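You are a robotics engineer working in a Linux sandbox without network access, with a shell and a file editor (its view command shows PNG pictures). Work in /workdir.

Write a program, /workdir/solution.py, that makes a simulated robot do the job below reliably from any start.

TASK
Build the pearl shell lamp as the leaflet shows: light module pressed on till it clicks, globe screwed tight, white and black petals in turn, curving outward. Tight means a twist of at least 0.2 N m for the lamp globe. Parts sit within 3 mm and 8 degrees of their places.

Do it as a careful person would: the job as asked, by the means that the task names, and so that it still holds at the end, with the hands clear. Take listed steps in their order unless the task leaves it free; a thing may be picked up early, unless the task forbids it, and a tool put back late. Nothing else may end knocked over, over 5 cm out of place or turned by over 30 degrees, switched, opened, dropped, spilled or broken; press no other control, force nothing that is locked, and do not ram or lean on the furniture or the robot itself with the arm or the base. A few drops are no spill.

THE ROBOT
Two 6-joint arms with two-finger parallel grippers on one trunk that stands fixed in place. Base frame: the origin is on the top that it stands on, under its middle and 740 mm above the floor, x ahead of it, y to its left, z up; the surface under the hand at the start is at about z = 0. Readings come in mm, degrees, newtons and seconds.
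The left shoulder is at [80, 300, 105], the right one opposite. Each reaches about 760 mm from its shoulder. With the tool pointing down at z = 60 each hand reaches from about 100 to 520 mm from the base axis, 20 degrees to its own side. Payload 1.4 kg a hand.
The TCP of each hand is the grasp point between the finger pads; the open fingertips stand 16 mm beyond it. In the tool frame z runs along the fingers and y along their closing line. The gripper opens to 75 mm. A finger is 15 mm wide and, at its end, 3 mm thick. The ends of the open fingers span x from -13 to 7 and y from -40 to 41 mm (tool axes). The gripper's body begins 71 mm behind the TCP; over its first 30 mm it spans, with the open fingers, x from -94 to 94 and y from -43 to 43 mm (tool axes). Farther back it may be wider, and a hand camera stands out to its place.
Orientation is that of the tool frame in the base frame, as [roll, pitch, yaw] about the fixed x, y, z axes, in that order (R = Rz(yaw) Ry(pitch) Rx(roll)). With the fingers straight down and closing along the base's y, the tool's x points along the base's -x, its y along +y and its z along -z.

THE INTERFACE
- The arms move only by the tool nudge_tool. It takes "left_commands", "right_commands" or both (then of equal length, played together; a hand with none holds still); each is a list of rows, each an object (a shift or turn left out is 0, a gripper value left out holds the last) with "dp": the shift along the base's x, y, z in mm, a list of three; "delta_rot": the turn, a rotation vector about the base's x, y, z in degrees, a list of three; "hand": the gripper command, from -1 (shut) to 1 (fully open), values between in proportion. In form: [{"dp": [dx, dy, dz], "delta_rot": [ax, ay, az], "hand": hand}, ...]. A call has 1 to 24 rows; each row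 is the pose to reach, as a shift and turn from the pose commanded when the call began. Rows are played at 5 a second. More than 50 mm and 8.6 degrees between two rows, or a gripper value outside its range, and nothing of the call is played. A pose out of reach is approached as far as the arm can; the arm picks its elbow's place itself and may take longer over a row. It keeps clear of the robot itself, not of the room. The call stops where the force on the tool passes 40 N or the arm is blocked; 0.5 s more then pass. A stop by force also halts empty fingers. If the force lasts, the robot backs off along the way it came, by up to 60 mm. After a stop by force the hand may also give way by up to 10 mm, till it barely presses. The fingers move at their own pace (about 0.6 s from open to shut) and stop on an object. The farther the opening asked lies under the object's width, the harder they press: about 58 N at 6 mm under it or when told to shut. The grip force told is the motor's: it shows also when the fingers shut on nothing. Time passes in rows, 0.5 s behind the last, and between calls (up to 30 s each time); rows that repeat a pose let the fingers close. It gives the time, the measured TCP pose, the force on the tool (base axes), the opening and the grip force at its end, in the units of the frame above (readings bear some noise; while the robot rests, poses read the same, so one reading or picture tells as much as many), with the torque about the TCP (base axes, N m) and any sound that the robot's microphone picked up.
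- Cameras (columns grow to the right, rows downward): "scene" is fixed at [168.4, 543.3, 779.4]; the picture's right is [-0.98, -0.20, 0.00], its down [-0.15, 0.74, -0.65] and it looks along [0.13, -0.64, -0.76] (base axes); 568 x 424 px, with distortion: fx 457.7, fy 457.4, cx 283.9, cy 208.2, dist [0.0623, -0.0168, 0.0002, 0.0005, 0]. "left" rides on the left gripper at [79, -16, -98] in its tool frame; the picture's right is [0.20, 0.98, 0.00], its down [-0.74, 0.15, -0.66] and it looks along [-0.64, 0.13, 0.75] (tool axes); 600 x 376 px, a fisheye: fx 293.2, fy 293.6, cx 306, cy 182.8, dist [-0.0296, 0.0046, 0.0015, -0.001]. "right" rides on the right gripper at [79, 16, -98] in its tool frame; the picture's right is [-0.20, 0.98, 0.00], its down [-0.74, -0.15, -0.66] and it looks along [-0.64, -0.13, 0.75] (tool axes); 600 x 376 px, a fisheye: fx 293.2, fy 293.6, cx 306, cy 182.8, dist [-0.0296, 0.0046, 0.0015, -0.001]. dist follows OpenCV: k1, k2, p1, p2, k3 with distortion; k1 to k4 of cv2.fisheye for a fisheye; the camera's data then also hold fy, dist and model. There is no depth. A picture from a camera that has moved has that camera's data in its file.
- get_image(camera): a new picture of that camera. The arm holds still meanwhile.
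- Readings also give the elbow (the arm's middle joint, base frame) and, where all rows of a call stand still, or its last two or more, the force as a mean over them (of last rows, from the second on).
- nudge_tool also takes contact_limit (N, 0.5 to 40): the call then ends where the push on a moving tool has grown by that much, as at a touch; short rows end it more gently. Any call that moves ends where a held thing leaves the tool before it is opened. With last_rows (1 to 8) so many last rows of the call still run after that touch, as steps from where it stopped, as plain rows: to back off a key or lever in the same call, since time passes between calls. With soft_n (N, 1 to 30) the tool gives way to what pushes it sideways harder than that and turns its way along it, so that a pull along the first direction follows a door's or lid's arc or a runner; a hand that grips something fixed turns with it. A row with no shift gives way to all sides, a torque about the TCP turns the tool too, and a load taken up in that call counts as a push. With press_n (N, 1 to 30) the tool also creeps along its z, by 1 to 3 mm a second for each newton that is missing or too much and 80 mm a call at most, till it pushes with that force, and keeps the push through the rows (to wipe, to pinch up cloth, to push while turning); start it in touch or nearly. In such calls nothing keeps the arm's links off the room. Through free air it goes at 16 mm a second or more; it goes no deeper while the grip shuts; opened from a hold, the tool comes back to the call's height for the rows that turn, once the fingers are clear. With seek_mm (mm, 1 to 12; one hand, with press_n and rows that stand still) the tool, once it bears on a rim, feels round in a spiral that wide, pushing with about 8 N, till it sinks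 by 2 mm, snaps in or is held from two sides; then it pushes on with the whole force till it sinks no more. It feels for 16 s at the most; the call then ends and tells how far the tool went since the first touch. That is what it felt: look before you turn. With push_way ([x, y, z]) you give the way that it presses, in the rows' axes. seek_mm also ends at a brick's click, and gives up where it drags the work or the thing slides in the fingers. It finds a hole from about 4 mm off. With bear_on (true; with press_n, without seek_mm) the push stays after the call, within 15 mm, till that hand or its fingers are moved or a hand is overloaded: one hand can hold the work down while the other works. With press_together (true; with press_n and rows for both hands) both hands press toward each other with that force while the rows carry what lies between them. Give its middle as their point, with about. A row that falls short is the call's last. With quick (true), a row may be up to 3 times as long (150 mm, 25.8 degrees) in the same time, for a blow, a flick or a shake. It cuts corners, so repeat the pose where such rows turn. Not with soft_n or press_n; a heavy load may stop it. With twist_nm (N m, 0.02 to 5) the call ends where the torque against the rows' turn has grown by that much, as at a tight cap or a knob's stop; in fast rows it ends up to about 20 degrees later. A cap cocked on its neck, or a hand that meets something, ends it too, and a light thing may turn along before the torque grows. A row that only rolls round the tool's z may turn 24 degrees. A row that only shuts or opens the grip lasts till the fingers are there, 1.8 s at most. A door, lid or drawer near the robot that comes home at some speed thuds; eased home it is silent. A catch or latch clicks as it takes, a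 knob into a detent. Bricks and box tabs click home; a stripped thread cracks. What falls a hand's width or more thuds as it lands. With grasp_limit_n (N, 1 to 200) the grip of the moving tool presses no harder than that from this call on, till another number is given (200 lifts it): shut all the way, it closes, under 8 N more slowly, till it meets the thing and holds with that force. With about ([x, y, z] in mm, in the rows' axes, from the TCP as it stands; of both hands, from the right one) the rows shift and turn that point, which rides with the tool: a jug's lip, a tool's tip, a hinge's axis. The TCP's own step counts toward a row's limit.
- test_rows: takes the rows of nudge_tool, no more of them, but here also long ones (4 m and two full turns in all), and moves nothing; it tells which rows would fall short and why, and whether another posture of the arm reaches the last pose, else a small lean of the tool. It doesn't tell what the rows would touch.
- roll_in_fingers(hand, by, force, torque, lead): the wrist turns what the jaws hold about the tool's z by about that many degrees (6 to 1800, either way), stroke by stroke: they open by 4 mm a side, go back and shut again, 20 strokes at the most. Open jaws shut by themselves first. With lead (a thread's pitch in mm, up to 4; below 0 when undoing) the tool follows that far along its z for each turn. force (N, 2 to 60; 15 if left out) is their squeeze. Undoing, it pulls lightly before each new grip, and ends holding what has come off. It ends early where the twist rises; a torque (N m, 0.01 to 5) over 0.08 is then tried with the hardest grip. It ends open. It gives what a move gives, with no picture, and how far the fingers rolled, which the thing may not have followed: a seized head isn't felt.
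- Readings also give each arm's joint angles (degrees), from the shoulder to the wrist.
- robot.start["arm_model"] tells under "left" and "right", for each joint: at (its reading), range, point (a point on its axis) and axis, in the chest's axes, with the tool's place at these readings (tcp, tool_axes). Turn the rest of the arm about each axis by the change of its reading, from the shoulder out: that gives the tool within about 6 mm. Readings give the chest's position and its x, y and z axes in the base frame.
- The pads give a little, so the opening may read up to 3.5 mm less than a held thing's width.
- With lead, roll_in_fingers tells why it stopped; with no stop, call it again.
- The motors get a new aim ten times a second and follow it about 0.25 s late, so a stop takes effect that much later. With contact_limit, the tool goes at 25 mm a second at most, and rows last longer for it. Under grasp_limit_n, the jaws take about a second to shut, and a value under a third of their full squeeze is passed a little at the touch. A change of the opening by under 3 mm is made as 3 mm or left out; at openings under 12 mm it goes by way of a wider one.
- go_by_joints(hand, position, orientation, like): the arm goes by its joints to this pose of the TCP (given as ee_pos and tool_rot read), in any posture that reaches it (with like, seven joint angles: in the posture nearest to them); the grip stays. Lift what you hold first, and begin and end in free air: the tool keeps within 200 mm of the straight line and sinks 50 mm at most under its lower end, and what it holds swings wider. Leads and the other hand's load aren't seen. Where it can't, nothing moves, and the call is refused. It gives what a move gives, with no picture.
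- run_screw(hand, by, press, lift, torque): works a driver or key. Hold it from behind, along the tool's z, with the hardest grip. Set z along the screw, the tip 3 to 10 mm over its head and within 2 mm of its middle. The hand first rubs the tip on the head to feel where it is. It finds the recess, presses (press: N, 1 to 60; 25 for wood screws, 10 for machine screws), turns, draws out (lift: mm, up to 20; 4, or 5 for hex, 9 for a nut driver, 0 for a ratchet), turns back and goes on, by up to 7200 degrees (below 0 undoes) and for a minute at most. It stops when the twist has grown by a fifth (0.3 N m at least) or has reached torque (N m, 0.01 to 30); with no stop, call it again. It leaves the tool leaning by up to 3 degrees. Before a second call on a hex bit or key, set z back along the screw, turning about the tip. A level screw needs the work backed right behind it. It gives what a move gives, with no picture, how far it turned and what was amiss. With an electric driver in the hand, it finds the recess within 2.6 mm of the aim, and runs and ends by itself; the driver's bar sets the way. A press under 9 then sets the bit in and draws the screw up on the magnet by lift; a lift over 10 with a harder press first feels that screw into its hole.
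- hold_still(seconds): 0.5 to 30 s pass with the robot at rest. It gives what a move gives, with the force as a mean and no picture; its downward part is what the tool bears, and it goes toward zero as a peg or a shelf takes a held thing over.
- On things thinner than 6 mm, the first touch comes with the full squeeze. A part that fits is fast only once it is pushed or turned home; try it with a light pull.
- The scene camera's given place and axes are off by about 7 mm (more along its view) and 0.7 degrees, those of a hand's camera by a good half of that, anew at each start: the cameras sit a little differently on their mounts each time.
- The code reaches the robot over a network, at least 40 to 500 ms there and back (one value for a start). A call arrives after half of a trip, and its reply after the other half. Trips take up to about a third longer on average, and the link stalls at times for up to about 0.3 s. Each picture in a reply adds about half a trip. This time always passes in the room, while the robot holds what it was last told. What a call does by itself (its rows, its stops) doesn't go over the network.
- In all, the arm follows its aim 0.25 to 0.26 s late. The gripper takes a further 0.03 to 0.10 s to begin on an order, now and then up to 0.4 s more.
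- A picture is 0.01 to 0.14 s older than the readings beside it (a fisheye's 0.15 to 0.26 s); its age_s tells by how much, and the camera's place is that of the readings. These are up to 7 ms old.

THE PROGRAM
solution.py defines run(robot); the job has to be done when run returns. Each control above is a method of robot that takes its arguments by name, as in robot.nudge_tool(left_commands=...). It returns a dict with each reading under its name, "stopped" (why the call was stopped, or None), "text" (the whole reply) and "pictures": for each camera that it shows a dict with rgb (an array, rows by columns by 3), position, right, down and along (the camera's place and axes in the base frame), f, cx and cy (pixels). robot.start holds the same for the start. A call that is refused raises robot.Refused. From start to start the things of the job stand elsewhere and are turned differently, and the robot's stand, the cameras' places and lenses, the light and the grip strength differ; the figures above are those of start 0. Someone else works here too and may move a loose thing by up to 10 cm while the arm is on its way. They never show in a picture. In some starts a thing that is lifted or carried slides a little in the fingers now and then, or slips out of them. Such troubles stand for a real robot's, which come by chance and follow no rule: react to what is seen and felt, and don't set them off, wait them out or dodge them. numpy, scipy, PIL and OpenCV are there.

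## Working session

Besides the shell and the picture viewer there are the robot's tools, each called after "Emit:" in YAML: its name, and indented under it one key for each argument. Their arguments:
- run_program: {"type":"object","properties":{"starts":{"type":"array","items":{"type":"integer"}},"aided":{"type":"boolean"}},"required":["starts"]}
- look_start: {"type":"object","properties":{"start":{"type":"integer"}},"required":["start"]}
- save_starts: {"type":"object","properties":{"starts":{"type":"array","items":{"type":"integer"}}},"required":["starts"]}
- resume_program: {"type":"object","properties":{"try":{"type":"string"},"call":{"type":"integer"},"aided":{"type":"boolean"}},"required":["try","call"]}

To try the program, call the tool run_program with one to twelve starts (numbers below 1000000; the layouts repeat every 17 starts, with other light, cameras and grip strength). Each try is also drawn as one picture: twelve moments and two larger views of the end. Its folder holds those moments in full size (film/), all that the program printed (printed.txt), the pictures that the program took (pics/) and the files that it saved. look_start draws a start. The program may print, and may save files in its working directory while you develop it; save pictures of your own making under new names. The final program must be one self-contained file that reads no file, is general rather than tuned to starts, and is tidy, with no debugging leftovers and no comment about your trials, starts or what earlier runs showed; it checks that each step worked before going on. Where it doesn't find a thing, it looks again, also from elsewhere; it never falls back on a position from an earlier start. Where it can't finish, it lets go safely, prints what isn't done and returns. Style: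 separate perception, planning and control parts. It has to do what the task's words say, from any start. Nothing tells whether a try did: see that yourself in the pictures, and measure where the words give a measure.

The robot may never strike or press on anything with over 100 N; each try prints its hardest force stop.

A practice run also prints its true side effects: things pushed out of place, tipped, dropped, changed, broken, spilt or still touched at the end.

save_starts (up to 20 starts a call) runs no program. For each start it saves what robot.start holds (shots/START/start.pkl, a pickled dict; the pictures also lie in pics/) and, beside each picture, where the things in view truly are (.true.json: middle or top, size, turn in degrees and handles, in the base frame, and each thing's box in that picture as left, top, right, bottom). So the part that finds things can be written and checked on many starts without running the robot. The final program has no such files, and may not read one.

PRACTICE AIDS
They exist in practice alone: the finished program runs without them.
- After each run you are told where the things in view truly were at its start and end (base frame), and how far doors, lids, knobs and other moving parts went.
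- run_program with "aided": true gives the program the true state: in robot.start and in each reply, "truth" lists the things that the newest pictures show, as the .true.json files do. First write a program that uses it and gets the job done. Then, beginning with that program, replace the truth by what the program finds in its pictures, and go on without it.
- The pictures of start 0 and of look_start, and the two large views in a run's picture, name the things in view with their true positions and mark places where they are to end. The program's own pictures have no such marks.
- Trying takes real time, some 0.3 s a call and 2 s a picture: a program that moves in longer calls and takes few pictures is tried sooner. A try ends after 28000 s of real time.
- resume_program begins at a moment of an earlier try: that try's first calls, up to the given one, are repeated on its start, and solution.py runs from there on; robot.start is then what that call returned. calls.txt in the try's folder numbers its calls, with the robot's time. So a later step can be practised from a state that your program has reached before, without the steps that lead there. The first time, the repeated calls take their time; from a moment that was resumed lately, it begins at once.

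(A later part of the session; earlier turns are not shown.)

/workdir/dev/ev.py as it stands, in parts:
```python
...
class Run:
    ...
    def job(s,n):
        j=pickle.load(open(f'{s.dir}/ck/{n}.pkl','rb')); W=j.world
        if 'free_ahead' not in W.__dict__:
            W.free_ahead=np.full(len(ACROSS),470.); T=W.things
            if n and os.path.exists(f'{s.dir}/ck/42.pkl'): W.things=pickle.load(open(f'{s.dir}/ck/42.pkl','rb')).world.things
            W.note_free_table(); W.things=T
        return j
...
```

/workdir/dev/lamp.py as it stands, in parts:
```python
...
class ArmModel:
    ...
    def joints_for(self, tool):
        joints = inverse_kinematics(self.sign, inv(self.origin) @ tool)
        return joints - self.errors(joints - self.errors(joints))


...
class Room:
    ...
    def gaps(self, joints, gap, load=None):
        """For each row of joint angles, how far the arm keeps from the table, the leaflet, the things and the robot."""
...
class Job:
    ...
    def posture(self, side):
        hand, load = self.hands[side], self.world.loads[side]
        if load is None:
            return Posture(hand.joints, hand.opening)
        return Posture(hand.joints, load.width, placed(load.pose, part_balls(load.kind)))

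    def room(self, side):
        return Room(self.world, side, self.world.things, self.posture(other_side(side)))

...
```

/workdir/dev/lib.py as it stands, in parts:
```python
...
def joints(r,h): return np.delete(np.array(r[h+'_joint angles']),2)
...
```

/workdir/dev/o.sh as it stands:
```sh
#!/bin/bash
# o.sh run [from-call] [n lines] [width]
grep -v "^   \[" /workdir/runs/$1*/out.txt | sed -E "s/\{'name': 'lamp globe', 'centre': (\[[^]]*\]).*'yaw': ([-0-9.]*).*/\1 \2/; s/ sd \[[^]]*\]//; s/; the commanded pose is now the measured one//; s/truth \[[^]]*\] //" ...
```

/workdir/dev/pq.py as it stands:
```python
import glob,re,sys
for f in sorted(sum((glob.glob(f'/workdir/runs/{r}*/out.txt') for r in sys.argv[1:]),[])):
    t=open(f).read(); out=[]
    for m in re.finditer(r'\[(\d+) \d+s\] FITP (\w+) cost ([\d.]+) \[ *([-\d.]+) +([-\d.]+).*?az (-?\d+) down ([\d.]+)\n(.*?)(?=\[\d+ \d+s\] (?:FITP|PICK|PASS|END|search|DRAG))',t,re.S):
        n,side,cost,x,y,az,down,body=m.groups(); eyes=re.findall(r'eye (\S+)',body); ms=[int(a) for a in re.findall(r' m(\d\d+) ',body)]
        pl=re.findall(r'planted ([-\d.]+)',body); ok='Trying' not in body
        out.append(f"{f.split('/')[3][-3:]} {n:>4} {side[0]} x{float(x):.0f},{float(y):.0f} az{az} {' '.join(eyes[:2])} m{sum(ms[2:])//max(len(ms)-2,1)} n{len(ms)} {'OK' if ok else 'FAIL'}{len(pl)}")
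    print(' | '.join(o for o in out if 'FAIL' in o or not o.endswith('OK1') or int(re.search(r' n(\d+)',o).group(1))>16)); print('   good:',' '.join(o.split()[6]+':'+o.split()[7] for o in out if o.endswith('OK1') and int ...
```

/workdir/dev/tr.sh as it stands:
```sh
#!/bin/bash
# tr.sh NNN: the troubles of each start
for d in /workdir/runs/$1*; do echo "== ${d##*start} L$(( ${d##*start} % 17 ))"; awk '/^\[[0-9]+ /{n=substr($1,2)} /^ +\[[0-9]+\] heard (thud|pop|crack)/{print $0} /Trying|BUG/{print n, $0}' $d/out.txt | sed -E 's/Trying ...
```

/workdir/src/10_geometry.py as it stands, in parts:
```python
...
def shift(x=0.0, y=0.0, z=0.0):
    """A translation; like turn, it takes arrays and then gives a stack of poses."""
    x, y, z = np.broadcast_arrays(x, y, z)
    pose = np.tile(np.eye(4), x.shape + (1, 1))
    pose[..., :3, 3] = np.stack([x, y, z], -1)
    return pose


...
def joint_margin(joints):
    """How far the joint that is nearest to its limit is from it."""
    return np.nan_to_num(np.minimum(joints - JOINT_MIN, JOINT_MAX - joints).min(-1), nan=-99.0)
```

Emit:
run_program:
  starts: [424,425,426,427,428,430,431,432,433,434,435,437]
  aided: true

```text
start 424: the program ran to its end; ended at 1539 s after 806 calls; force stops 0; side effects: none; picture: runs/063_start424/film.png
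truly, at the start (base frame, mm): lamp base middle [192.0, 44.0, 31.0], turned 164.0 degrees; lamp battery middle [254.0, 515.0, 20.0], turned -19.0 degrees; white shell petal middle [437.0, 450.0, 10.0], turned -56.0 degrees; white shell petal middle [214.0, 403.0, 10.0], turned -32.0 degrees; white shell petal middle [452.0, 113.0, 10.0], turned -23.0 degrees; black shell petal middle [364.0, -124.0, 17.0], turned 75.0 degrees; black shell petal middle [352.0, 27.0, 16.0], turned -4.0 degrees; black shell petal middle [246.0, -150.0, 10.0], turned 8.0 degrees; light module middle [120.0, -99.0, 12.0], turned -3.0 degrees; lamp globe middle [207.0, 251.0, 29.0], turned -17.0 degrees; leaflet middle [606.0, 373.0, 133.0], turned -90.0 degrees; polished half shell middle [610.0, -400.0, 6.0], turned -20.0 degrees; polished half shell middle [670.0, -250.0, 6.0], turned -90.0 degrees
truly, at the end (base frame, mm): lamp base middle [192.0, 44.0, 31.0], turned 164.0 degrees; white shell petal middle [264.0, 23.0, 74.0], turned -106.0 degrees; white shell petal middle [138.0, -8.0, 74.0], turned 134.0 degrees; white shell petal middle [174.0, 117.0, 74.0], turned 14.0 degrees; black shell petal middle [120.0, 65.0, 74.0], turned 74.0 degrees; black shell petal middle [211.0, -29.0, 74.0], turned -166.0 degrees; black shell petal middle [246.0, 96.0, 74.0], turned -46.0 degrees; lamp globe middle [192.0, 44.0, 83.0], turned 140.0 degrees; leaflet middle [606.0, 373.0, 133.0], turned -90.0 degrees
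3 troubles; The lamp is built. | [806 1539s] END cpu 95

start 425: the program ran to its end; ended at 2398 s after 1442 calls; force stops 0; side effects: none; picture: runs/063_start425/film.png
truly, at the start (base frame, mm): lamp base middle [367.0, -104.0, 31.0], turned 72.0 degrees; lamp battery middle [443.0, 154.0, 20.0], turned 60.0 degrees; white shell petal middle [363.0, 251.0, 10.0], turned -106.0 degrees; white shell petal middle [109.0, -126.0, 10.0], turned -64.0 degrees; white shell petal middle [218.0, -172.0, 10.0], turned 132.0 degrees; black shell petal middle [319.0, -391.0, 10.0], turned -175.0 degrees; black shell petal middle [340.0, -273.0, 16.0], turned 16.0 degrees; black shell petal middle [311.0, -527.0, 2.0], turned -172.0 degrees; light module middle [174.0, -485.0, 12.0], turned 45.0 degrees; lamp globe middle [180.0, -343.0, 29.0], turned 123.0 degrees; leaflet middle [657.0, -65.0, 133.0], turned -95.0 degrees; polished half shell middle [670.0, -550.0, 6.0], turned -90.0 degrees
truly, at the end (base frame, mm): lamp base middle [367.0, -103.0, 31.0], turned 71.0 degrees; white shell petal middle [417.0, -160.0, 74.0], turned -139.0 degrees; white shell petal middle [392.0, -32.0, 74.0], turned -19.0 degrees; white shell petal middle [294.0, -118.0, 74.0], turned 101.0 degrees; black shell petal middle [441.0, -89.0, 74.0], turned -79.0 degrees; black shell petal middle [343.0, -175.0, 74.0], turned 161.0 degrees; black shell petal middle [318.0, -47.0, 74.0], turned 41.0 degrees; lamp globe middle [367.0, -103.0, 83.0], turned -111.0 degrees
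11 troubles; The lamp is built. | [1442 2398s] END cpu 161

start 426: the program ran to its end; ended at 1594 s after 915 calls; force stops 0; side effects: none; picture: runs/063_start426/film.png
truly, at the start (base frame, mm): lamp base middle [391.0, 34.0, 31.0], turned 66.0 degrees; lamp battery middle [220.0, 117.0, 20.0], turned 58.0 degrees; white shell petal middle [269.0, 226.0, 10.0], turned 16.0 degrees; white shell petal middle [462.0, 335.0, 10.0], turned -58.0 degrees; white shell petal middle [501.0, 446.0, 10.0], turned 68.0 degrees; black shell petal middle [468.0, -419.0, 10.0], turned 88.0 degrees; black shell petal middle [284.0, -151.0, 10.0], turned 49.0 degrees; black shell petal middle [166.0, -182.0, 10.0], turned -102.0 degrees; light module middle [510.0, -221.0, 12.0], turned -123.0 degrees; lamp globe middle [105.0, 77.0, 29.0], turned -58.0 degrees; polished half shell middle [670.0, -350.0, 6.0], turned -90.0 degrees; leaflet middle [644.0, 93.0, 133.0], turned -85.0 degrees; polished half shell middle [610.0, -500.0, 6.0], turned -20.0 degrees
truly, at the end (base frame, mm): lamp base middle [391.0, 35.0, 31.0], turned 66.0 degrees; white shell petal middle [422.0, 103.0, 74.0], turned -24.0 degrees; white shell petal middle [435.0, -26.0, 74.0], turned -144.0 degrees; white shell petal middle [316.0, 27.0, 74.0], turned 96.0 degrees; black shell petal middle [347.0, 96.0, 74.0], turned 36.0 degrees; black shell petal middle [466.0, 42.0, 74.0], turned -84.0 degrees; black shell petal middle [360.0, -34.0, 74.0], turned 156.0 degrees; lamp globe middle [391.0, 35.0, 83.0], turned -93.0 degrees
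4 troubles; The lamp is built. | [915 1594s] END cpu 110

start 427: the program ran to its end; ended at 1744 s after 988 calls; force stops 0; side effects: none; picture: runs/063_start427/film.png
truly, at the start (base frame, mm): lamp base middle [170.0, -78.0, 31.0], turned 109.0 degrees; lamp battery middle [288.0, 86.0, 20.0], turned -152.0 degrees; white shell petal middle [157.0, 103.0, 10.0], turned -142.0 degrees; white shell petal middle [420.0, 133.0, 15.0], turned -103.0 degrees; white shell petal middle [431.0, 244.0, 10.0], turned -157.0 degrees; black shell petal middle [363.0, -466.0, 16.0], turned 180.0 degrees; black shell petal middle [213.0, -324.0, 10.0], turned 155.0 degrees; black shell petal middle [482.0, -205.0, 10.0], turned 71.0 degrees; light module middle [411.0, -174.0, 12.0], turned 37.0 degrees; lamp globe middle [341.0, -69.0, 29.0], turned 88.0 degrees; leaflet middle [597.0, 82.0, 133.0], turned -86.0 degrees; polished half shell middle [670.0, -450.0, 6.0], turned -90.0 degrees; polished half shell middle [610.0, -600.0, 6.0], turned -20.0 degrees
truly, at the end (base frame, mm): lamp base middle [172.0, -73.0, 31.0], turned 89.0 degrees; white shell petal middle [237.0, -112.0, 74.0], turned -121.0 degrees; black shell petal middle [107.0, -35.0, 74.0], turned 59.0 degrees; black shell petal middle [238.0, -36.0, 74.0], turned -61.0 degrees; black shell petal middle [171.0, -148.0, 74.0], turned 179.0 degrees; lamp globe middle [172.0, -73.0, 83.0], turned -153.0 degrees
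7 troubles; The lamp is built. | [988 1744s] END cpu 152

start 428: the program ran to its end; ended at 1257 s after 763 calls; force stops 0; side effects: none; picture: runs/063_start428/film.png
truly, at the start (base frame, mm): lamp base middle [376.0, -18.0, 31.0], turned 4.0 degrees; lamp battery middle [275.0, 309.0, 20.0], turned -56.0 degrees; white shell petal middle [173.0, 113.0, 10.0], turned 23.0 degrees; white shell petal middle [325.0, 158.0, 10.0], turned 136.0 degrees; white shell petal middle [448.0, 161.0, 10.0], turned -171.0 degrees; black shell petal middle [547.0, -194.0, 10.0], turned -87.0 degrees; black shell petal middle [208.0, -101.0, 10.0], turned -85.0 degrees; black shell petal middle [93.0, -99.0, 10.0], turned 96.0 degrees; light module middle [565.0, -113.0, 12.0], turned -103.0 degrees; lamp globe middle [241.0, -251.0, 29.0], turned -159.0 degrees; leaflet middle [634.0, 198.0, 133.0], turned -83.0 degrees; polished half shell middle [670.0, -350.0, 6.0], turned -90.0 degrees; polished half shell middle [610.0, -500.0, 6.0], turned -20.0 degrees
truly, at the end (base frame, mm): lamp base middle [376.0, -18.0, 31.0], turned 4.0 degrees; white shell petal middle [409.0, 49.0, 74.0], turned -26.0 degrees; white shell petal middle [301.0, -24.0, 74.0], turned 94.0 degrees; white shell petal middle [418.0, -81.0, 74.0], turned -146.0 degrees; black shell petal middle [334.0, 44.0, 74.0], turned 34.0 degrees; black shell petal middle [343.0, -86.0, 74.0], turned 154.0 degrees; black shell petal middle [451.0, -13.0, 74.0], turned -86.0 degrees; lamp globe middle [376.0, -18.0, 83.0], turned -159.0 degrees
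2 troubles; The lamp is built. | [763 1257s] END cpu 93

start 430: the program ran to its end; ended at 1549 s after 853 calls; force stops 0; side effects: none; picture: runs/063_start430/film.png
truly, at the start (base frame, mm): lamp base middle [395.0, 28.0, 31.0], turned 164.0 degrees; lamp battery middle [205.0, -175.0, 20.0], turned 8.0 degrees; white shell petal middle [110.0, 117.0, 10.0], turned 10.0 degrees; white shell petal middle [449.0, 348.0, 10.0], turned 13.0 degrees; white shell petal middle [267.0, 262.0, 10.0], turned -133.0 degrees; black shell petal middle [115.0, -77.0, 10.0], turned -102.0 degrees; black shell petal middle [216.0, -21.0, 10.0], turned -32.0 degrees; black shell petal middle [494.0, -252.0, 10.0], turned 79.0 degrees; light module middle [139.0, 56.0, 12.0], turned 95.0 degrees; lamp globe middle [318.0, -346.0, 29.0], turned -73.0 degrees; polished half shell middle [670.0, -350.0, 6.0], turned -90.0 degrees; leaflet middle [664.0, 128.0, 133.0], turned -90.0 degrees; polished half shell middle [610.0, -500.0, 6.0], turned -20.0 degrees
truly, at the end (base frame, mm): lamp base middle [395.0, 28.0, 31.0], turned 164.0 degrees; white shell petal middle [377.0, 101.0, 74.0], turned 14.0 degrees; white shell petal middle [341.0, -24.0, 74.0], turned 134.0 degrees; white shell petal middle [468.0, 7.0, 74.0], turned -106.0 degrees; black shell petal middle [414.0, -45.0, 74.0], turned -166.0 degrees; black shell petal middle [323.0, 49.0, 74.0], turned 74.0 degrees; black shell petal middle [450.0, 80.0, 74.0], turned -46.0 degrees; lamp globe middle [395.0, 28.0, 83.0], turned -137.0 degrees
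5 troubles; The lamp is built. | [853 1549s] END cpu 97

start 431: the program ran to its end; ended at 1318 s after 814 calls; force stops 0; side effects: none; picture: runs/063_start431/film.png
truly, at the start (base frame, mm): lamp base middle [417.0, 17.0, 31.0], turned -11.0 degrees; lamp battery middle [496.0, 235.0, 20.0], turned -177.0 degrees; white shell petal middle [272.0, 51.0, 10.0], turned 145.0 degrees; white shell petal middle [280.0, 396.0, 10.0], turned 78.0 degrees; white shell petal middle [115.0, -17.0, 10.0], turned -120.0 degrees; black shell petal middle [351.0, -267.0, 16.0], turned 96.0 degrees; black shell petal middle [313.0, -446.0, 10.0], turned 14.0 degrees; black shell petal middle [296.0, -278.0, 10.0], turned -48.0 degrees; light module middle [72.0, -132.0, 12.0], turned 130.0 degrees; lamp globe middle [231.0, -76.0, 29.0], turned 98.0 degrees; leaflet middle [650.0, 80.0, 133.0], turned -95.0 degrees; polished half shell middle [670.0, -450.0, 6.0], turned -90.0 degrees; polished half shell middle [610.0, -600.0, 6.0], turned -20.0 degrees
truly, at the end (base frame, mm): lamp base middle [417.0, 17.0, 31.0], turned -11.0 degrees; white shell petal middle [491.0, 2.0, 74.0], turned -101.0 degrees; white shell petal middle [368.0, -40.0, 74.0], turned 139.0 degrees; white shell petal middle [393.0, 88.0, 74.0], turned 19.0 degrees; black shell petal middle [467.0, 73.0, 74.0], turned -41.0 degrees; black shell petal middle [343.0, 31.0, 74.0], turned 79.0 degrees; black shell petal middle [442.0, -54.0, 74.0], turned -161.0 degrees; lamp globe middle [417.0, 17.0, 83.0], turned -140.0 degrees
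1 troubles; The lamp is built. | [814 1318s] END cpu 98

start 432: the program ran to its end; ended at 1015 s after 574 calls; force stops 0; side effects: none; picture: runs/063_start432/film.png
truly, at the start (base frame, mm): lamp base middle [160.0, 23.0, 31.0], turned -81.0 degrees; lamp battery middle [504.0, -32.0, 20.0], turned 177.0 degrees; white shell petal middle [466.0, 162.0, 10.0], turned 104.0 degrees; white shell petal middle [462.0, 302.0, 10.0], turned 4.0 degrees; white shell petal middle [337.0, -2.0, 10.0], turned 28.0 degrees; black shell petal middle [322.0, -127.0, 10.0], turned -170.0 degrees; black shell petal middle [433.0, -186.0, 10.0], turned -121.0 degrees; black shell petal middle [515.0, -443.0, 10.0], turned 92.0 degrees; light module middle [321.0, 120.0, 12.0], turned -67.0 degrees; lamp globe middle [479.0, 51.0, 29.0], turned 112.0 degrees; leaflet middle [658.0, 116.0, 133.0], turned -86.0 degrees; polished half shell middle [670.0, -400.0, 6.0], turned -90.0 degrees; polished half shell middle [610.0, -550.0, 6.0], turned -20.0 degrees
truly, at the end (base frame, mm): lamp base middle [161.0, 27.0, 31.0], turned -82.0 degrees; white shell petal middle [101.0, -19.0, 74.0], turned 128.0 degrees; white shell petal middle [230.0, -2.0, 74.0], turned -112.0 degrees; white shell petal middle [151.0, 101.0, 74.0], turned 8.0 degrees; black shell petal middle [322.0, -127.0, 10.0], turned -170.0 degrees; black shell petal middle [433.0, -186.0, 10.0], turned -121.0 degrees; black shell petal middle [515.0, -443.0, 10.0], turned 92.0 degrees; lamp globe middle [161.0, 27.0, 83.0], turned -171.0 degrees
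43 troubles; Not done: fitting black petal 1, fitting black petal 2, fitting black petal 3 | [574 1015s] END cpu 219

start 433: the program ran to its end; ended at 1519 s after 964 calls; force stops 0; side effects: none; picture: runs/063_start433/film.png
truly, at the start (base frame, mm): lamp base middle [390.0, 248.0, 31.0], turned 105.0 degrees; lamp battery middle [147.0, 341.0, 20.0], turned 97.0 degrees; white shell petal middle [182.0, 490.0, 10.0], turned -16.0 degrees; white shell petal middle [352.0, 467.0, 16.0], turned -73.0 degrees; white shell petal middle [326.0, 391.0, 10.0], turned -93.0 degrees; black shell petal middle [480.0, -91.0, 10.0], turned -46.0 degrees; black shell petal middle [453.0, 40.0, 10.0], turned 47.0 degrees; black shell petal middle [255.0, -27.0, 10.0], turned -33.0 degrees; light module middle [77.0, 84.0, 12.0], turned 75.0 degrees; lamp globe middle [191.0, 158.0, 29.0], turned -133.0 degrees; leaflet middle [616.0, 333.0, 133.0], turned -89.0 degrees; polished half shell middle [610.0, -300.0, 6.0], turned -20.0 degrees; polished half shell middle [670.0, -150.0, 6.0], turned -90.0 degrees
truly, at the end (base frame, mm): lamp base middle [391.0, 249.0, 31.0], turned 105.0 degrees; white shell petal middle [409.0, 175.0, 74.0], turned -165.0 degrees; white shell petal middle [318.0, 268.0, 74.0], turned 75.0 degrees; white shell petal middle [445.0, 301.0, 74.0], turned -45.0 degrees; black shell petal middle [372.0, 321.0, 74.0], turned 15.0 degrees; black shell petal middle [464.0, 229.0, 74.0], turned -105.0 degrees; black shell petal middle [337.0, 196.0, 74.0], turned 135.0 degrees; lamp globe middle [391.0, 249.0, 83.0], turned -116.0 degrees; chipped propeller middle [456.0, -734.0, 26.0], turned -90.0 degrees
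3 troubles; The lamp is built. | [964 1519s] END cpu 107

start 434: the program ran to its end; ended at 1806 s after 1094 calls; force stops 0; side effects: none; picture: runs/063_start434/film.png
truly, at the start (base frame, mm): lamp base middle [379.0, 136.0, 31.0], turned 166.0 degrees; lamp battery middle [180.0, -17.0, 20.0], turned -173.0 degrees; white shell petal middle [297.0, 377.0, 10.0], turned -23.0 degrees; white shell petal middle [405.0, 559.0, 10.0], turned 109.0 degrees; white shell petal middle [164.0, 97.0, 10.0], turned 79.0 degrees; black shell petal middle [298.0, -55.0, 2.0], turned 157.0 degrees; black shell petal middle [366.0, -303.0, 10.0], turned -91.0 degrees; black shell petal middle [473.0, -88.0, 10.0], turned -4.0 degrees; light module middle [466.0, 316.0, 12.0], turned -121.0 degrees; lamp globe middle [238.0, -136.0, 29.0], turned 158.0 degrees; leaflet middle [636.0, 368.0, 133.0], turned -83.0 degrees; polished half shell middle [610.0, -400.0, 6.0], turned -20.0 degrees; polished half shell middle [670.0, -250.0, 6.0], turned -90.0 degrees
truly, at the end (base frame, mm): lamp base middle [380.0, 137.0, 31.0], turned 167.0 degrees; white shell petal middle [306.0, 155.0, 74.0], turned 77.0 degrees; white shell petal middle [401.0, 65.0, 74.0], turned -163.0 degrees; white shell petal middle [432.0, 192.0, 74.0], turned -43.0 degrees; black shell petal middle [453.0, 120.0, 74.0], turned -103.0 degrees; black shell petal middle [358.0, 209.0, 74.0], turned 17.0 degrees; black shell petal middle [328.0, 82.0, 74.0], turned 137.0 degrees; lamp globe middle [380.0, 137.0, 83.0], turned -92.0 degrees
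7 troubles; The lamp is built. | [1094 1806s] END cpu 125

start 435: the program ran to its end; ended at 1505 s after 775 calls; force stops 0; side effects: none; picture: runs/063_start435/film.png
truly, at the start (base frame, mm): lamp base middle [328.0, -203.0, 31.0], turned -44.0 degrees; lamp battery middle [257.0, 53.0, 20.0], turned -17.0 degrees; white shell petal middle [159.0, -10.0, 10.0], turned 96.0 degrees; white shell petal middle [466.0, 45.0, 10.0], turned -125.0 degrees; white shell petal middle [126.0, -189.0, 10.0], turned 172.0 degrees; black shell petal middle [247.0, -626.0, 10.0], turned -33.0 degrees; black shell petal middle [485.0, -548.0, 10.0], turned 172.0 degrees; black shell petal middle [285.0, -497.0, 10.0], turned 157.0 degrees; light module middle [425.0, -379.0, 12.0], turned -98.0 degrees; lamp globe middle [124.0, -497.0, 29.0], turned -174.0 degrees; leaflet middle [632.0, -185.0, 133.0], turned -90.0 degrees
truly, at the end (base frame, mm): lamp base middle [329.0, -204.0, 31.0], turned -44.0 degrees; white shell petal middle [274.0, -152.0, 74.0], turned 46.0 degrees; white shell petal middle [310.0, -277.0, 74.0], turned 166.0 degrees; white shell petal middle [401.0, -183.0, 74.0], turned -74.0 degrees; black shell petal middle [383.0, -256.0, 74.0], turned -134.0 degrees; black shell petal middle [256.0, -224.0, 74.0], turned 106.0 degrees; black shell petal middle [347.0, -131.0, 74.0], turned -14.0 degrees; lamp globe middle [329.0, -204.0, 83.0], turned 13.0 degrees
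4 troubles; The lamp is built. | [775 1504s] END cpu 104

start 437: the program ran to its end; ended at 1196 s after 724 calls; force stops 0; side effects: none; picture: runs/063_start437/film.png
truly, at the start (base frame, mm): lamp base middle [356.0, -13.0, 31.0], turned -98.0 degrees; lamp battery middle [102.0, -37.0, 20.0], turned -146.0 degrees; white shell petal middle [173.0, 154.0, 10.0], turned -19.0 degrees; white shell petal middle [310.0, 109.0, 10.0], turned 108.0 degrees; white shell petal middle [250.0, 195.0, 10.0], turned -109.0 degrees; black shell petal middle [185.0, 1.0, 10.0], turned -147.0 degrees; black shell petal middle [253.0, -302.0, 10.0], turned 46.0 degrees; black shell petal middle [285.0, -196.0, 10.0], turned 85.0 degrees; light module middle [470.0, -200.0, 12.0], turned -144.0 degrees; lamp globe middle [179.0, -152.0, 29.0], turned -74.0 degrees; leaflet middle [602.0, 113.0, 133.0], turned -94.0 degrees; polished half shell middle [670.0, -400.0, 6.0], turned -90.0 degrees; polished half shell middle [610.0, -550.0, 6.0], turned -20.0 degrees
truly, at the end (base frame, mm): lamp base middle [356.0, -13.0, 31.0], turned -98.0 degrees; white shell petal middle [367.0, 61.0, 74.0], turned -8.0 degrees; white shell petal middle [286.0, -41.0, 74.0], turned 112.0 degrees; white shell petal middle [415.0, -59.0, 74.0], turned -128.0 degrees; black shell petal middle [345.0, -87.0, 74.0], turned 172.0 degrees; black shell petal middle [426.0, 15.0, 74.0], turned -68.0 degrees; black shell petal middle [296.0, 33.0, 74.0], turned 52.0 degrees; lamp globe middle [356.0, -13.0, 83.0], turned -147.0 degrees
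1 troubles; The lamp is built. | [724 1196s] END cpu 99
```

```bash
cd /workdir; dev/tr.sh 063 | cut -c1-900
```

```text
== 424 L16
   [435] heard thud, thud, thud
434 the left arm : the held thing left the tool
565 the left arm stopped: the arm would meet the other arm.
714 the left arm : the held thing left the tool
== 425 L0
   [167] heard pop
166 the globe has not gone in well.
   [169] heard thud
183 the module is not in its seat.
454 the white petal has not gone in well.
651 the white petal has not gone in well.
737 the white petal has not gone in well.
818 the white petal has not gone in well.
890 the white petal has swung in the fingers.
1099 the black petal has not gone in well.
1219 the right hand has missed the black petal.
1303 the left arm stopped: the arm would meet the other arm.
== 426 L1
328 the right arm : the held thing left the tool
354 the right arm : the held thing left the tool
475 the white petal has not gone in well.
651 the right arm : the held thing left the tool
== 427 L2
265 spoilt.
266 the white petal has swung in the fingers.
491 the right arm : the held thing left the tool
581 the lamp had to be looked for.
623 the left arm stopped: the arm would meet the other arm.
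   [713] heard thud, thud
712 the right arm : the held thing left the tool
   [783] heard thud, thud
782 the right arm : the held thing left the tool
== 428 L3
553 no free way for the left arm.
601 the right arm stopped: the arm would meet the robot's body.
== 430 L5
53 the left arm : the held thing left the tool
289 spoilt.
290 the white petal has swung in the fingers.
461 the right arm stopped: the arm would meet the robot's body.
   [629] heard thud
628 the left arm : the held thing left the tool
== 431 L6
706 the black petal has swung in the fingers.
== 432 L7
527 the white petal has not gone in well.
569 the right arm can't reach its goal.
571 no free way for the right arm.
571 no free way for the right arm.
571 no free way for the right arm.
571 no free way for the right arm.
571 no free way for the right arm.
571 no free way for the right arm.
571 no free way for the right arm.
571 no free way for the right arm.
571 no free way for the right arm.
571 no free way for the right arm.
== 433 L8
323 the white petal has not gone in well.
497 the white petal has not gone in well.
797 the black petal has not gone in well.
== 434 L9
520 the right arm : the held thing left the tool
540 the right arm : the held thing left the tool
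815 the black petal has not gone in well.
930 the black petal has not gone in well.
990 the black petal has not gone in well.
992 the black petal has swung in the fingers.
1054 the lamp had to be looked for.
== 435 L10
326 the right hand has missed the white petal.
431 the right arm stopped: the arm would meet the robot's body.
437 the right arm stopped: the arm would meet the robot's body.
695 the right hand has missed the black petal.
== 437 L12
235 the left arm : the held thing left the tool
```

```bash
cd /workdir; dev/o.sh 063_start432 535 34 170; ls runs/063_start432/ck | sort -n | tail -4; sed -n 1,58p src/30_room.py
```

```text
[536 931s]   lamp True slots 3 seen 0.44 m 0.78 tilt 0 err [2. 0.1 2.4] dtilt 1.0
[541 941s]  m78 h8 eye -127/26/268 s0.90  at -22.7,-2.6,25.7 r 6,23,-6 st -21.8,-2.9,2.7 Fz -2 err [2.6 1.7 2.6] dtilt 2.0
[544 944s]  m53 h8   at -0.2,-2.6,12.1 r 20,15,-2 st 1.5,-1.0,0.2 Fz -3 
[548 952s]   lamp True slots 3 seen 0.71 m 0.83 tilt 0 err [7.4 1.7 1.9] dtilt 0.4
[548 952s]  m70  eye -76/41/233 s0.92  at 1.0,-2.8,11.7 r 19,14,-1 st 1.3,-0.3,-0.3 Fz -1 err [2.7 3.3 2. ] dtilt 1.5
[550 954s]  m78   go -3.7,11.0,6.6 at -0.9,9.8,11.0 r 19,14,-0 st -0.0,0.5,0.1 Fz 0 
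[552 955s]  m61 h8  go -3.7,11.0,6.6 at -1.6,12.2,8.5 r 20,14,-0 st 0.3,0.3,0.1 Fz -3 
[554 958s]  m67 h8  go -3.7,11.0,-4.1 at 0.7,13.0,5.4 r 20,13,0 st -0.9,0.6,1.6 Fz 9 
[555 959s]   raise -0.6 of -2.5
[557 961s]  m72   go -3.7,1.3,6.6 at -4.8,4.0,7.9 r 20,15,-0 st -0.6,0.5,0.4 Fz -2 
[559 962s]  m59 h8  go -3.7,1.3,6.6 at -4.3,2.3,6.7 r 20,15,-0 st -0.1,0.3,0.1 Fz -1 
[561 965s]  m75   go -3.7,0.8,-4.1 at -0.8,1.7,-0.6 r 20,13,0 st -0.2,0.4,0.3 Fz 6 
[563 968s]  m66 h8  go 0.2,1.2,-4.9 at 2.4,2.1,-4.5 r 6,13,0 st -0.2,0.9,-0.4 Fz 0 
[565 971s] MISS m32 h8  go 3.4,1.2,-12.7 at 8.6,-2.8,-10.7 r -0,-2,-0 st 0.0,0.0,0.0 Fz 4 
[567 973s]  m52 h8  go 5.2,-1.7,-18.1 at 13.4,1.9,-11.1 r -2,-3,2 st 0.3,4.5,1.0 Fz 6 
[569 976s]  m53 h8  go 8.0,1.2,-21.3 at 18.6,3.0,-12.2 r -3,-4,3 st 2.5,4.5,0.9 Fz 8 
[569 976s]   planted 12.2
Trying again: the right arm can't reach its goal.
[571 979s] PICK black petal left cost 15.0 w 15.0 open 34.0 gc 2.9 at [ 435.4 -184.7 11.3] down 47.1
Trying again: no free way for the right arm.
Not done: fitting black petal 1, fitting black petal 2, fitting black petal 3
[574 1015s] END cpu 219
447.pkl
529.pkl
571.pkl
574.pkl


# ======================================================================================
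# PLANNING: free space, paths, grasps and the way of each part to the lamp
# ======================================================================================

OPEN = 75.0
PARKED = np.array([-45.0, -30, 97, 70, 90, 0])
JOINT_WEIGHTS = np.array([1.5, 1.3, 1.0, 0.9, 0.9, 0.7])
FAR = 30.0  # clearances beyond this are not told apart

# Bodies are lists of balls: x, y, z, radius.
ARM_BALLS = [
    np.array([(0, 0, z, 38) for z in (60, 110, 160, 210)] + [(0, 0, 264, 48)]),
    np.array([(x, 0, 60, 38) for x in (20, 70, 120, 170, 210)]),
    np.array([(0, 0, 0, 44), (37, 0, 0, 40)]),
    np.array([(0, 0, 0, 40)])]
BERTH = np.outer([20] * 5 + [48, 48, 42], [0, 0, 0, 1])  # the robot keeps the other arm so far from the lower links
PALM_BALLS = np.array([(x, y, -82, 22) for x in (-76, -45, -14) for y in (-27, 0, 27)]
                      + [(-44, 0, z, 33) for z in (-110, -135)] + [(25, 0, -106, 18), (52, 0, -104, 20)])
BODY_BALLS = np.array(  # the arms' mounts and the mast, with the margin that the robot keeps from them
    [(57, (300 + y) * side, 35, 48) for side in (1, -1) for y in (-68, -34, 0, 34, 68)]
    + [(68, 300, 100, 63), (68, -300, 100, 63), (-2, 0, 42, 60)]
    + [(-4, 0, z, 50) for z in range(70, 700, 35)], float)


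@lru_cache(maxsize=64)
def hand_balls(side, gap):
    balls = []
    for z in (14.5, 10, 5, 0, -6, -13, -21, -30, -41, -54):
        back, front, *edges = (np.interp(z, FINGER_SECTIONS[:, 0], column) for column in FINGER_SECTIONS.T[1:])
        size = (edges[2] - edges[1]) / 2
        for x in np.linspace(back + size * 0.6, front - size * 0.8, int((front - back) / (2 * size + 1)) + 2):
            inner, outer = (np.interp(x, (back, front), pair) for pair in (edges[:2], edges[:1:-1]))
            radius = max((outer - inner) / 2, 0.7 * size)
            balls += [(x, way * (gap / 2 + inner + radius), z, radius) for way in (1, -1)]
    return np.r_[balls, PALM_BALLS, [(*ArmModel.MOUNT * [1, SIDES[side], 1], 16)]]


@lru_cache(maxsize=None)
def part_balls(kind):
    points = thinned(SHAPES[kind].skin, 12.0)
    return np.c_[points, np.full(len(points), 3.0)]


def placed(pose, balls):
    points = apply(pose, balls[:, :3])
    return np.concatenate([points, np.broadcast_to(balls[:, 3:], points.shape[:-1] + (1,))], -1)


def gap_between(balls, others):
    """The least gap between each of several bodies and one other body."""
    flat = balls.reshape(-1, 4)
    gaps = (cdist(flat[:, :3], others[:, :3]) - others[:, 3]).min(1) - flat[:, 3]
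    return gaps.reshape(balls.shape[:-1]).min(-1)


@dataclass
```

View /workdir/runs/063_start432/film.png

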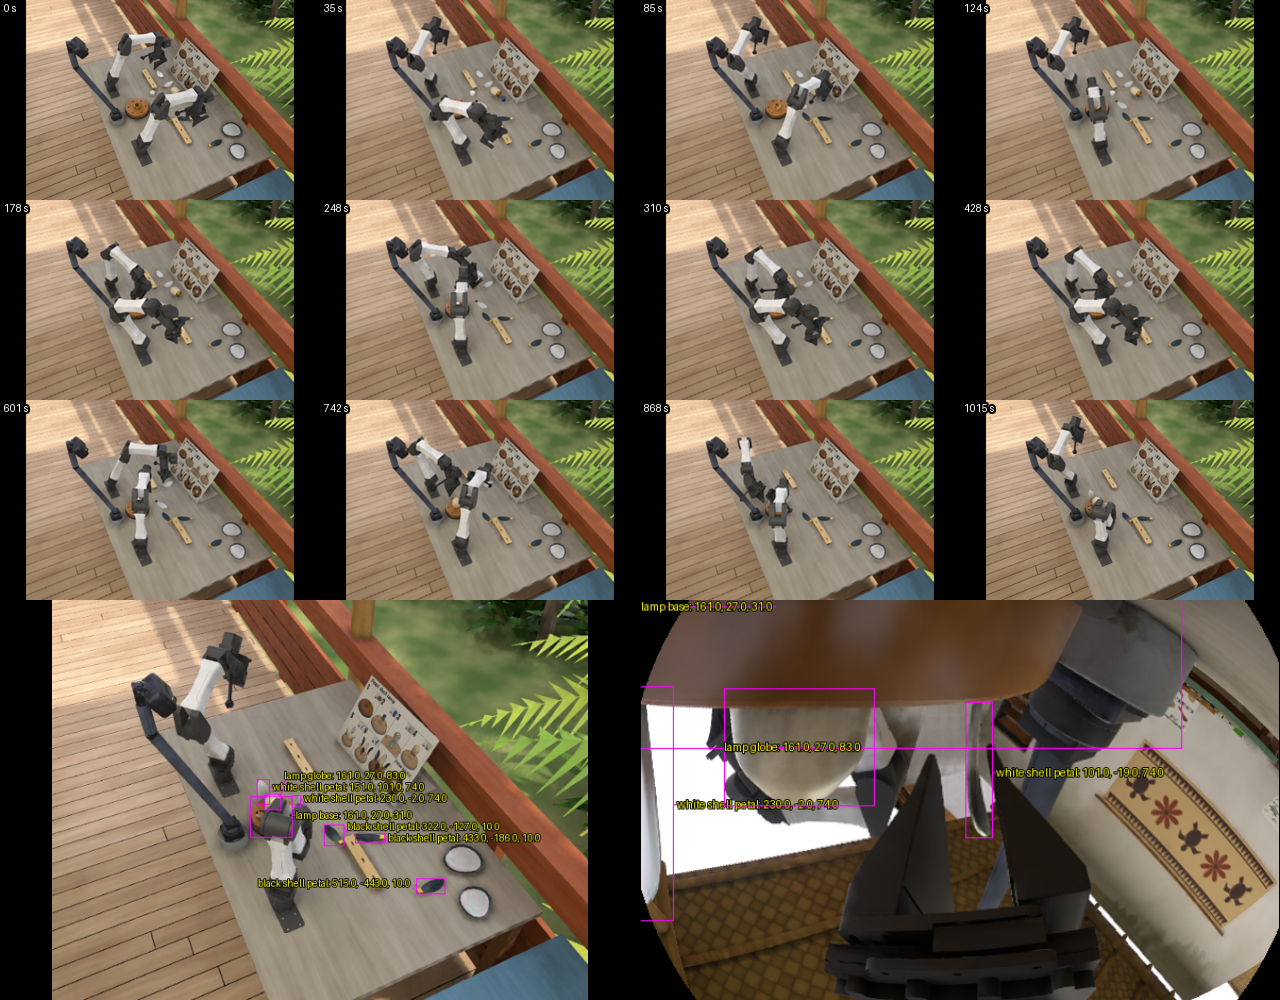

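```bash
cd /workdir; grep -n "JOINT_M" src/10_geometry.py | head -4; cat > dev/t2.py <<'E'
from ev import *
R=Run('063_start432'); j=R.job(571); h=j.hands['right']; room=j.room('right'); P=j.posture('right')
print(h.joints,joint_margin(h.joints),P.gap,room.gaps(h.joints[None],P.gap))
T=h.tool
for name,t in [('back%d'%b,T@shift(z=-b)) for b in (10,20,30,50)]+[('up%d'%b,shift(z=b)@T) for b in (10,20,40,90,160)]:
    q=h.arm.joints_for(t); print(name,q,'%.1f'%joint_margin(q),room.gaps(q[None],P.gap)[0] if np.isfinite(q).all() else '')
for n in range(560,572):
    a,k,r=R.log[n]
    if a=='nudge_tool': print(n,r['right_joint angles'],r['right_ft_force'],r['stopped'])
E
dev/py t2.py 2>&1 | tail -22
```

```text
102:JOINT_MIN = np.array([-148.0, -88, 2, -88, 2, -118])
103:JOINT_MAX = np.array([173.0, 118, 175, 88, 178, 118])
140:    return np.nan_to_num(np.minimum(joints - JOINT_MIN, JOINT_MAX - joints).min(-1), nan=-99.0)
[ 44.8    3.2  170.63 -84.29   5.49 -25.74] 3.4934464236758345 23.8 [[ 6.43 30.    2.11 14.21 30.   30.   30.  ]]
back10 [ 41.9    4.64 170.95 -88.38   2.6  -23.4 ] -0.4 [ 6.38 30.    6.26 12.32 30.   30.   30.  ]
back20 [  38.99   31.19  165.09 -154.83   -0.2    22.22] -66.8 [ 6.34 30.    6.58 30.   30.   30.   30.  ]
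back30 [ 36.07  26.17 136.44 114.07   2.16 146.07] -28.1 [ 6.29 30.    7.52 30.   30.   30.   30.  ]
back50 [ 30.29  25.44 135.74 111.65   7.93 149.93] -31.9 [ 6.2  30.   12.79 30.   30.   30.   30.  ]
up10 [ 44.8   -1.66 169.93 -78.73   5.49 -25.74] 3.5 [16.43 30.    2.49 17.29 30.   30.   30.  ]
up20 [ 44.8   -6.17 169.03 -73.35   5.49 -25.74] 3.5 [26.43 30.   -2.22 21.07 30.   30.   30.  ]
up40 [ 44.8  -13.98 166.77 -63.29   5.49 -25.74] 3.5 [30.  30.   5.2 30.  30.  30.  30. ]
up90 [ 44.8  -26.85 159.06 -42.74   5.49 -25.74] 3.5 [30. 30. 30. 30. 30. 30. 30.]
up160 [ 44.8  -33.68 145.29 -22.14   5.49 -25.74] 3.5 [30. 30. 30. 30. 30. 30. 30.]
560 [50.1, -10.7, 0.0, 135.6, 29.9, 20.6, -66.1] [0.2, -1.4, 5.7] None
562 [51.6, -20.8, 0.0, 146.6, 17.6, 21.6, -68.0] [3.3, 1.0, 0.2] None
564 [43.7, -16.1, 0.0, 168.0, -42.4, 7.7, -42.0] [0.2, -1.2, 4.5] None
566 [43.9, -11.6, 0.0, 168.9, -51.8, 5.7, -39.4] [-0.9, -6.6, 6.2] None
568 [45.0, -11.7, 0.0, 169.4, -52.1, 6.3, -40.9] [-0.2, -9.9, 8.3] None
570 [44.5, 2.9, 0.0, 170.7, -83.8, 3.8, -25.5] [2.5, -21.7, 24.2] None
571 [44.8, 3.1, 0.0, 170.6, -84.1, 5.5, -25.9] [-5.5, -12.1, 21.1] None
```

```bash
cd /workdir; python3 dev/pq.py 063; dev/o.sh 063_start425 150 22 220
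```

```text
424  429 l x180,103 az104  m0 n0 FAIL0 | 424  549 l x237,86 az44 -135/26/256 -70/23/288 m91 n3 FAIL0 | 424  642 l x136,61 az164 134/23/293 62/26/250 m86 n21 OK1
   good: -72/25/220:m65 79/30/304:m70 -122/24/290:m58 -134/26/255:m88 -132/33/352:m84
425  378 l x384,-50 az72 -132/30/280 116/23/254 m52 n29 FAIL2 | 425  456 l x384,-50 az72 137/23/271 121/33/231 m61 n31 OK2 | 425  565 r x406,-151 az-48 128/22/305 -113/24/229 m67 n32 FAIL2 | 425  653 r x406,-151 az-48 128/23/304 -123/24/225 m72 n31 FAIL2 | 425  739 r x406,-151 az-48 128/23/304 -123/33/248 m70 n27 FAIL2 | 425  820 r x406,-151 az-48 128/22/304 -126/23/257 m74 n18 OK1 | 425 1012 l x325,-62 az132 53/44/322 74/27/242 m89 n32 FAIL2 | 425 1101 l x325,-62 az132 133/36/298 72/38/287 m88 n41 OK2 | 425 1275 l x348,-164 az-108 -32/29/252 16/26/187 m89 n9 FAIL0 | 425 1309 l x348,-164 az-108  m0 n0 FAIL0
   good: -54/28/205:m47 -8/29/183:m86 -79/30/280:m71
426  246 r x426,-11 az-54 129/24/263 -116/27/221 m68 n25 OK1 | 426  400 l x416,92 az66 -129/25/292 114/24/257 m63 n28 FAIL2 | 426  477 l x416,92 az66 -129/25/294 117/28/265 m63 n17 OK1 | 426  559 r x332,32 az-174 -71/46/231 -29/32/225 m72 n32 OK2 | 426  773 r x367,-17 az-114 -131/28/273 -78/35/227 m84 n24 OK2
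   good: -72/27/211:m88 67/27/204:m91
427  347 r x223,-104 az-30 129/24/266 77/24/252 m72 n20 OK1 | 427  535 l x222,-44 az30 -135/24/237 -71/28/266 m89 n15 FAIL1 | 427  583 l x225,-43 az30 -135/25/235 -71/28/268 m85 n15 FAIL0 | 427  707 r x172,-132 az-90  m0 n0 FAIL0 | 427  776 r x172,-132 az-90  m0 n0 FAIL0 | 427  927 l x121,-42 az150 132/30/235 57/28/219 m87 n18 OK1
   good: 127/26/252:m56 -83/44/341:m55 -134/23/235:m83 -139/31/365:m88
428  267 l x400,37 az65 -130/25/288 119/22/302 m73 n18 OK1 | 428  353 r x314,-22 az-175 -73/48/270 -50/34/208 m53 n17 OK1 | 428  441 r x408,-67 az-55 122/24/260 -129/22/287 m65 n25 OK2 | 428  542 r x348,-71 az-115 -132/25/284 m0 n2 FAIL0
   good: -79/23/301:m82 -74/26/213:m81 67/28/206:m86
430  297 r x452,10 az-16 -128/28/238 84/31/267 m76 n28 OK2 | 430  556 l x337,44 az164 24/22/190 51/26/193 m94 n19 OK1 | 430  673 r x408,-31 az-76 146/24/261 -128/39/302 m89 n26 OK2 | 430  778 l x438,68 az44 -131/34/323 130/35/257 m82 n26 OK2
   good: -60/37/225:m73 57/22/259:m88
431  416 r x380,-27 az-131 -79/29/208 -44/35/244 m84 n18 OK1 | 431  507 l x360,30 az169 67/31/197 18/24/198 m87 n17 OK1 | 431  599 l x458,64 az49 -133/27/274 132/32/311 m74 n30 OK2 | 431  729 r x438,-38 az-71 -127/45/310 -130/34/278 m76 n33 OK2
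   good: 80/31/265:m80 67/33/271:m85
432  266 r x220,5 az-21 131/23/272 70/34/313 m79 n29 OK2 | 432  447 r x117,-12 az-141 -127/26/267 -74/25/221 m57 n31 FAIL2 | 432  529 r x117,-12 az-141 -127/26/268 -76/41/233 m62 n13 FAIL1
   good: -114/24/287:m59
433  257 r x406,189 az-76 -126/42/297 -120/25/241 m71 n25 FAIL2 | 433  421 l x434,289 az44 -126/23/287 126/23/260 m76 n30 FAIL2 | 433  721 l x376,305 az104 131/35/262 84/44/228 m76 n28 FAIL2 | 433  799 l x376,305 az104 131/35/261 87/38/272 m78 n23 OK1
   good: -126/32/245:m63 135/26/270:m77 10/45/191:m74 -24/23/198:m83 -132/36/275:m66
434  322 r x322,153 az166 -39/32/181 -4/45/196 m72 n18 OK1 | 434  431 r x397,81 az-74 -89/35/349 -115/28/264 m51 n29 OK2 | 434  737 r x439,124 az-14 -142/37/297 135/30/284 m74 n32 FAIL2 | 434  853 r x439,124 az-14 -142/37/298 135/31/345 m77 n31 FAIL2 | 434  932 r x439,124 az-14 135/32/296 85/29/236 m73 n22 FAIL2 | 434 1035 r x439,124 az-14 -142/36/298 m0 n2 FAIL0
   good: 116/25/240:m62 77/30/282:m83 27/30/183:m85 m89:n11
435  631 r x370,-245 az-44 134/33/303 -136/38/247 m84 n17 OK1
   good: -86/41/247:m68 2/35/218:m83 -75/25/216:m78 134/28/259:m90 32/30/179:m81
437  274 r x401,-49 az-38 132/24/295 -116/29/238 m64 n17 OK1 | 437  357 l x363,48 az82 88/51/300 115/24/254 m72 n17 OK1 | 437  664 l x307,25 az142 132/32/293 64/27/186 m89 n20 OK1
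   good: -54/32/206:m56 -78/30/275:m77 -77/26/277:m77
[166 296s]   insert 18.5 [-2.5 3.2 3.9] [-3.6 1.5 5.8] [-2.4 1.5 5.2] [-2.6 -0.5 0.1] [-3. -0.5 -0.6] [-1.7 -0.1 -0.9] [-1.4 -0.2 -1.4] [ 1.4 0.8 -2.8] [ 4.8 1.5 -3. ] [ 5.9 1.1 -3.1] [ 6.6 -0. -3.7] [ 7.5 -0.5 -4.5] [ 5
Trying again: the globe has not gone in well.
[168 300s] PRESS
[172 309s]   lamp True slots 6 seen 0.79 m 0.88 tilt 0 err [-0.7 -0.5 -1.8] dtilt 0.7
[172 309s]   fitted module False seen 1.00 m 0.00 tilt 0 err [-113.9 -159.7 62. ] dtilt 0.0
[175 314s]   lamp True slots 6 seen 0.88 m 0.86 tilt 0 err [ 0.8 -0.9 -0.1] dtilt 0.4
[179 324s]   lamp True slots 4 seen 0.44 m 0.88 tilt 0 err [ 0.1 1.8 -0.3] dtilt 0.9
[179 324s]   fitted module False seen 0.00 m 0.00 tilt 0 err [-113.9 -159.7 62. ] dtilt 0.0
[183 332s]   lamp True slots 2 seen 0.35 m 0.90 tilt 0 err [0.1 0.7 0.3] dtilt 1.4
Trying again: the module is not in its seat.
[184 334s] LAY left cost 0.6 [244.4 2.2 0. ]
[187 340s]   load own True 1 seen 0.99 q 0.89 step [-0.1 1.2 -0.5 1. 0.2 0. ] tilt 1 err [ 1.8 -0.4 5.4] dtilt 0.6
[191 349s] search module [ 364.1 -103.7 74. ]
[203 375s]   found [476.2 56.2 11.8] ev 2.43 tilt 0 err [-1.8 0.2 -0.2] dtilt 0.0
[203 375s] PICK module right cost 6.5 w 35.5 open 54 gc 1.0 at [476.2 56.2 12. ] down 30.
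[211 394s]   take  tilt 0 err [-3.6 0.5 -2.1] dtilt 0.1
[214 401s]   gap 36.1 slip [-1. -0. 0.1 0. -0.2 -0. ]
[216 403s]   load own True 1 seen 0.56 q 1.00 step [ 0.5 -0.1 1.3 0.1 0.4 0. ] tilt 0 err [-1.9 -0.4 -1.2] dtilt 0.5
[216 403s] FIT right cost 1.6 [ 364.1 -103.7 62. ] down 30.6
[220 408s]   load own True 1 seen 0.56 q 1.00 step [ 0.1 -0. 0.4 0.1 -0. 0. ] tilt 10 err [ 0.7 -1.8 2.2] dtilt -0.3
[220 408s]   lamp True slots 4 seen 0.49 m 0.77 tilt 0 err [-0.3 -0.6 0.5] dtilt 0.5
[232 430s]   insert 16.6 [-2.8 -0.1 6.2] [-2.7 -0. 0.5] [-3.4 0.2 0.3] [-1.7 0. -0. ] [ 0.5 -0.2 -1.2] [ 0.8 0.6 -2.7] [ 2.1 0.1 -6. ] [ 1.1 -0.6 -9.9] [ 0.4 -0.1 -14.4] [ 1.9 -0.6 -15.9] [ 2.2 -0.7 -16. ] [ 1.9 -0.9 -16
```

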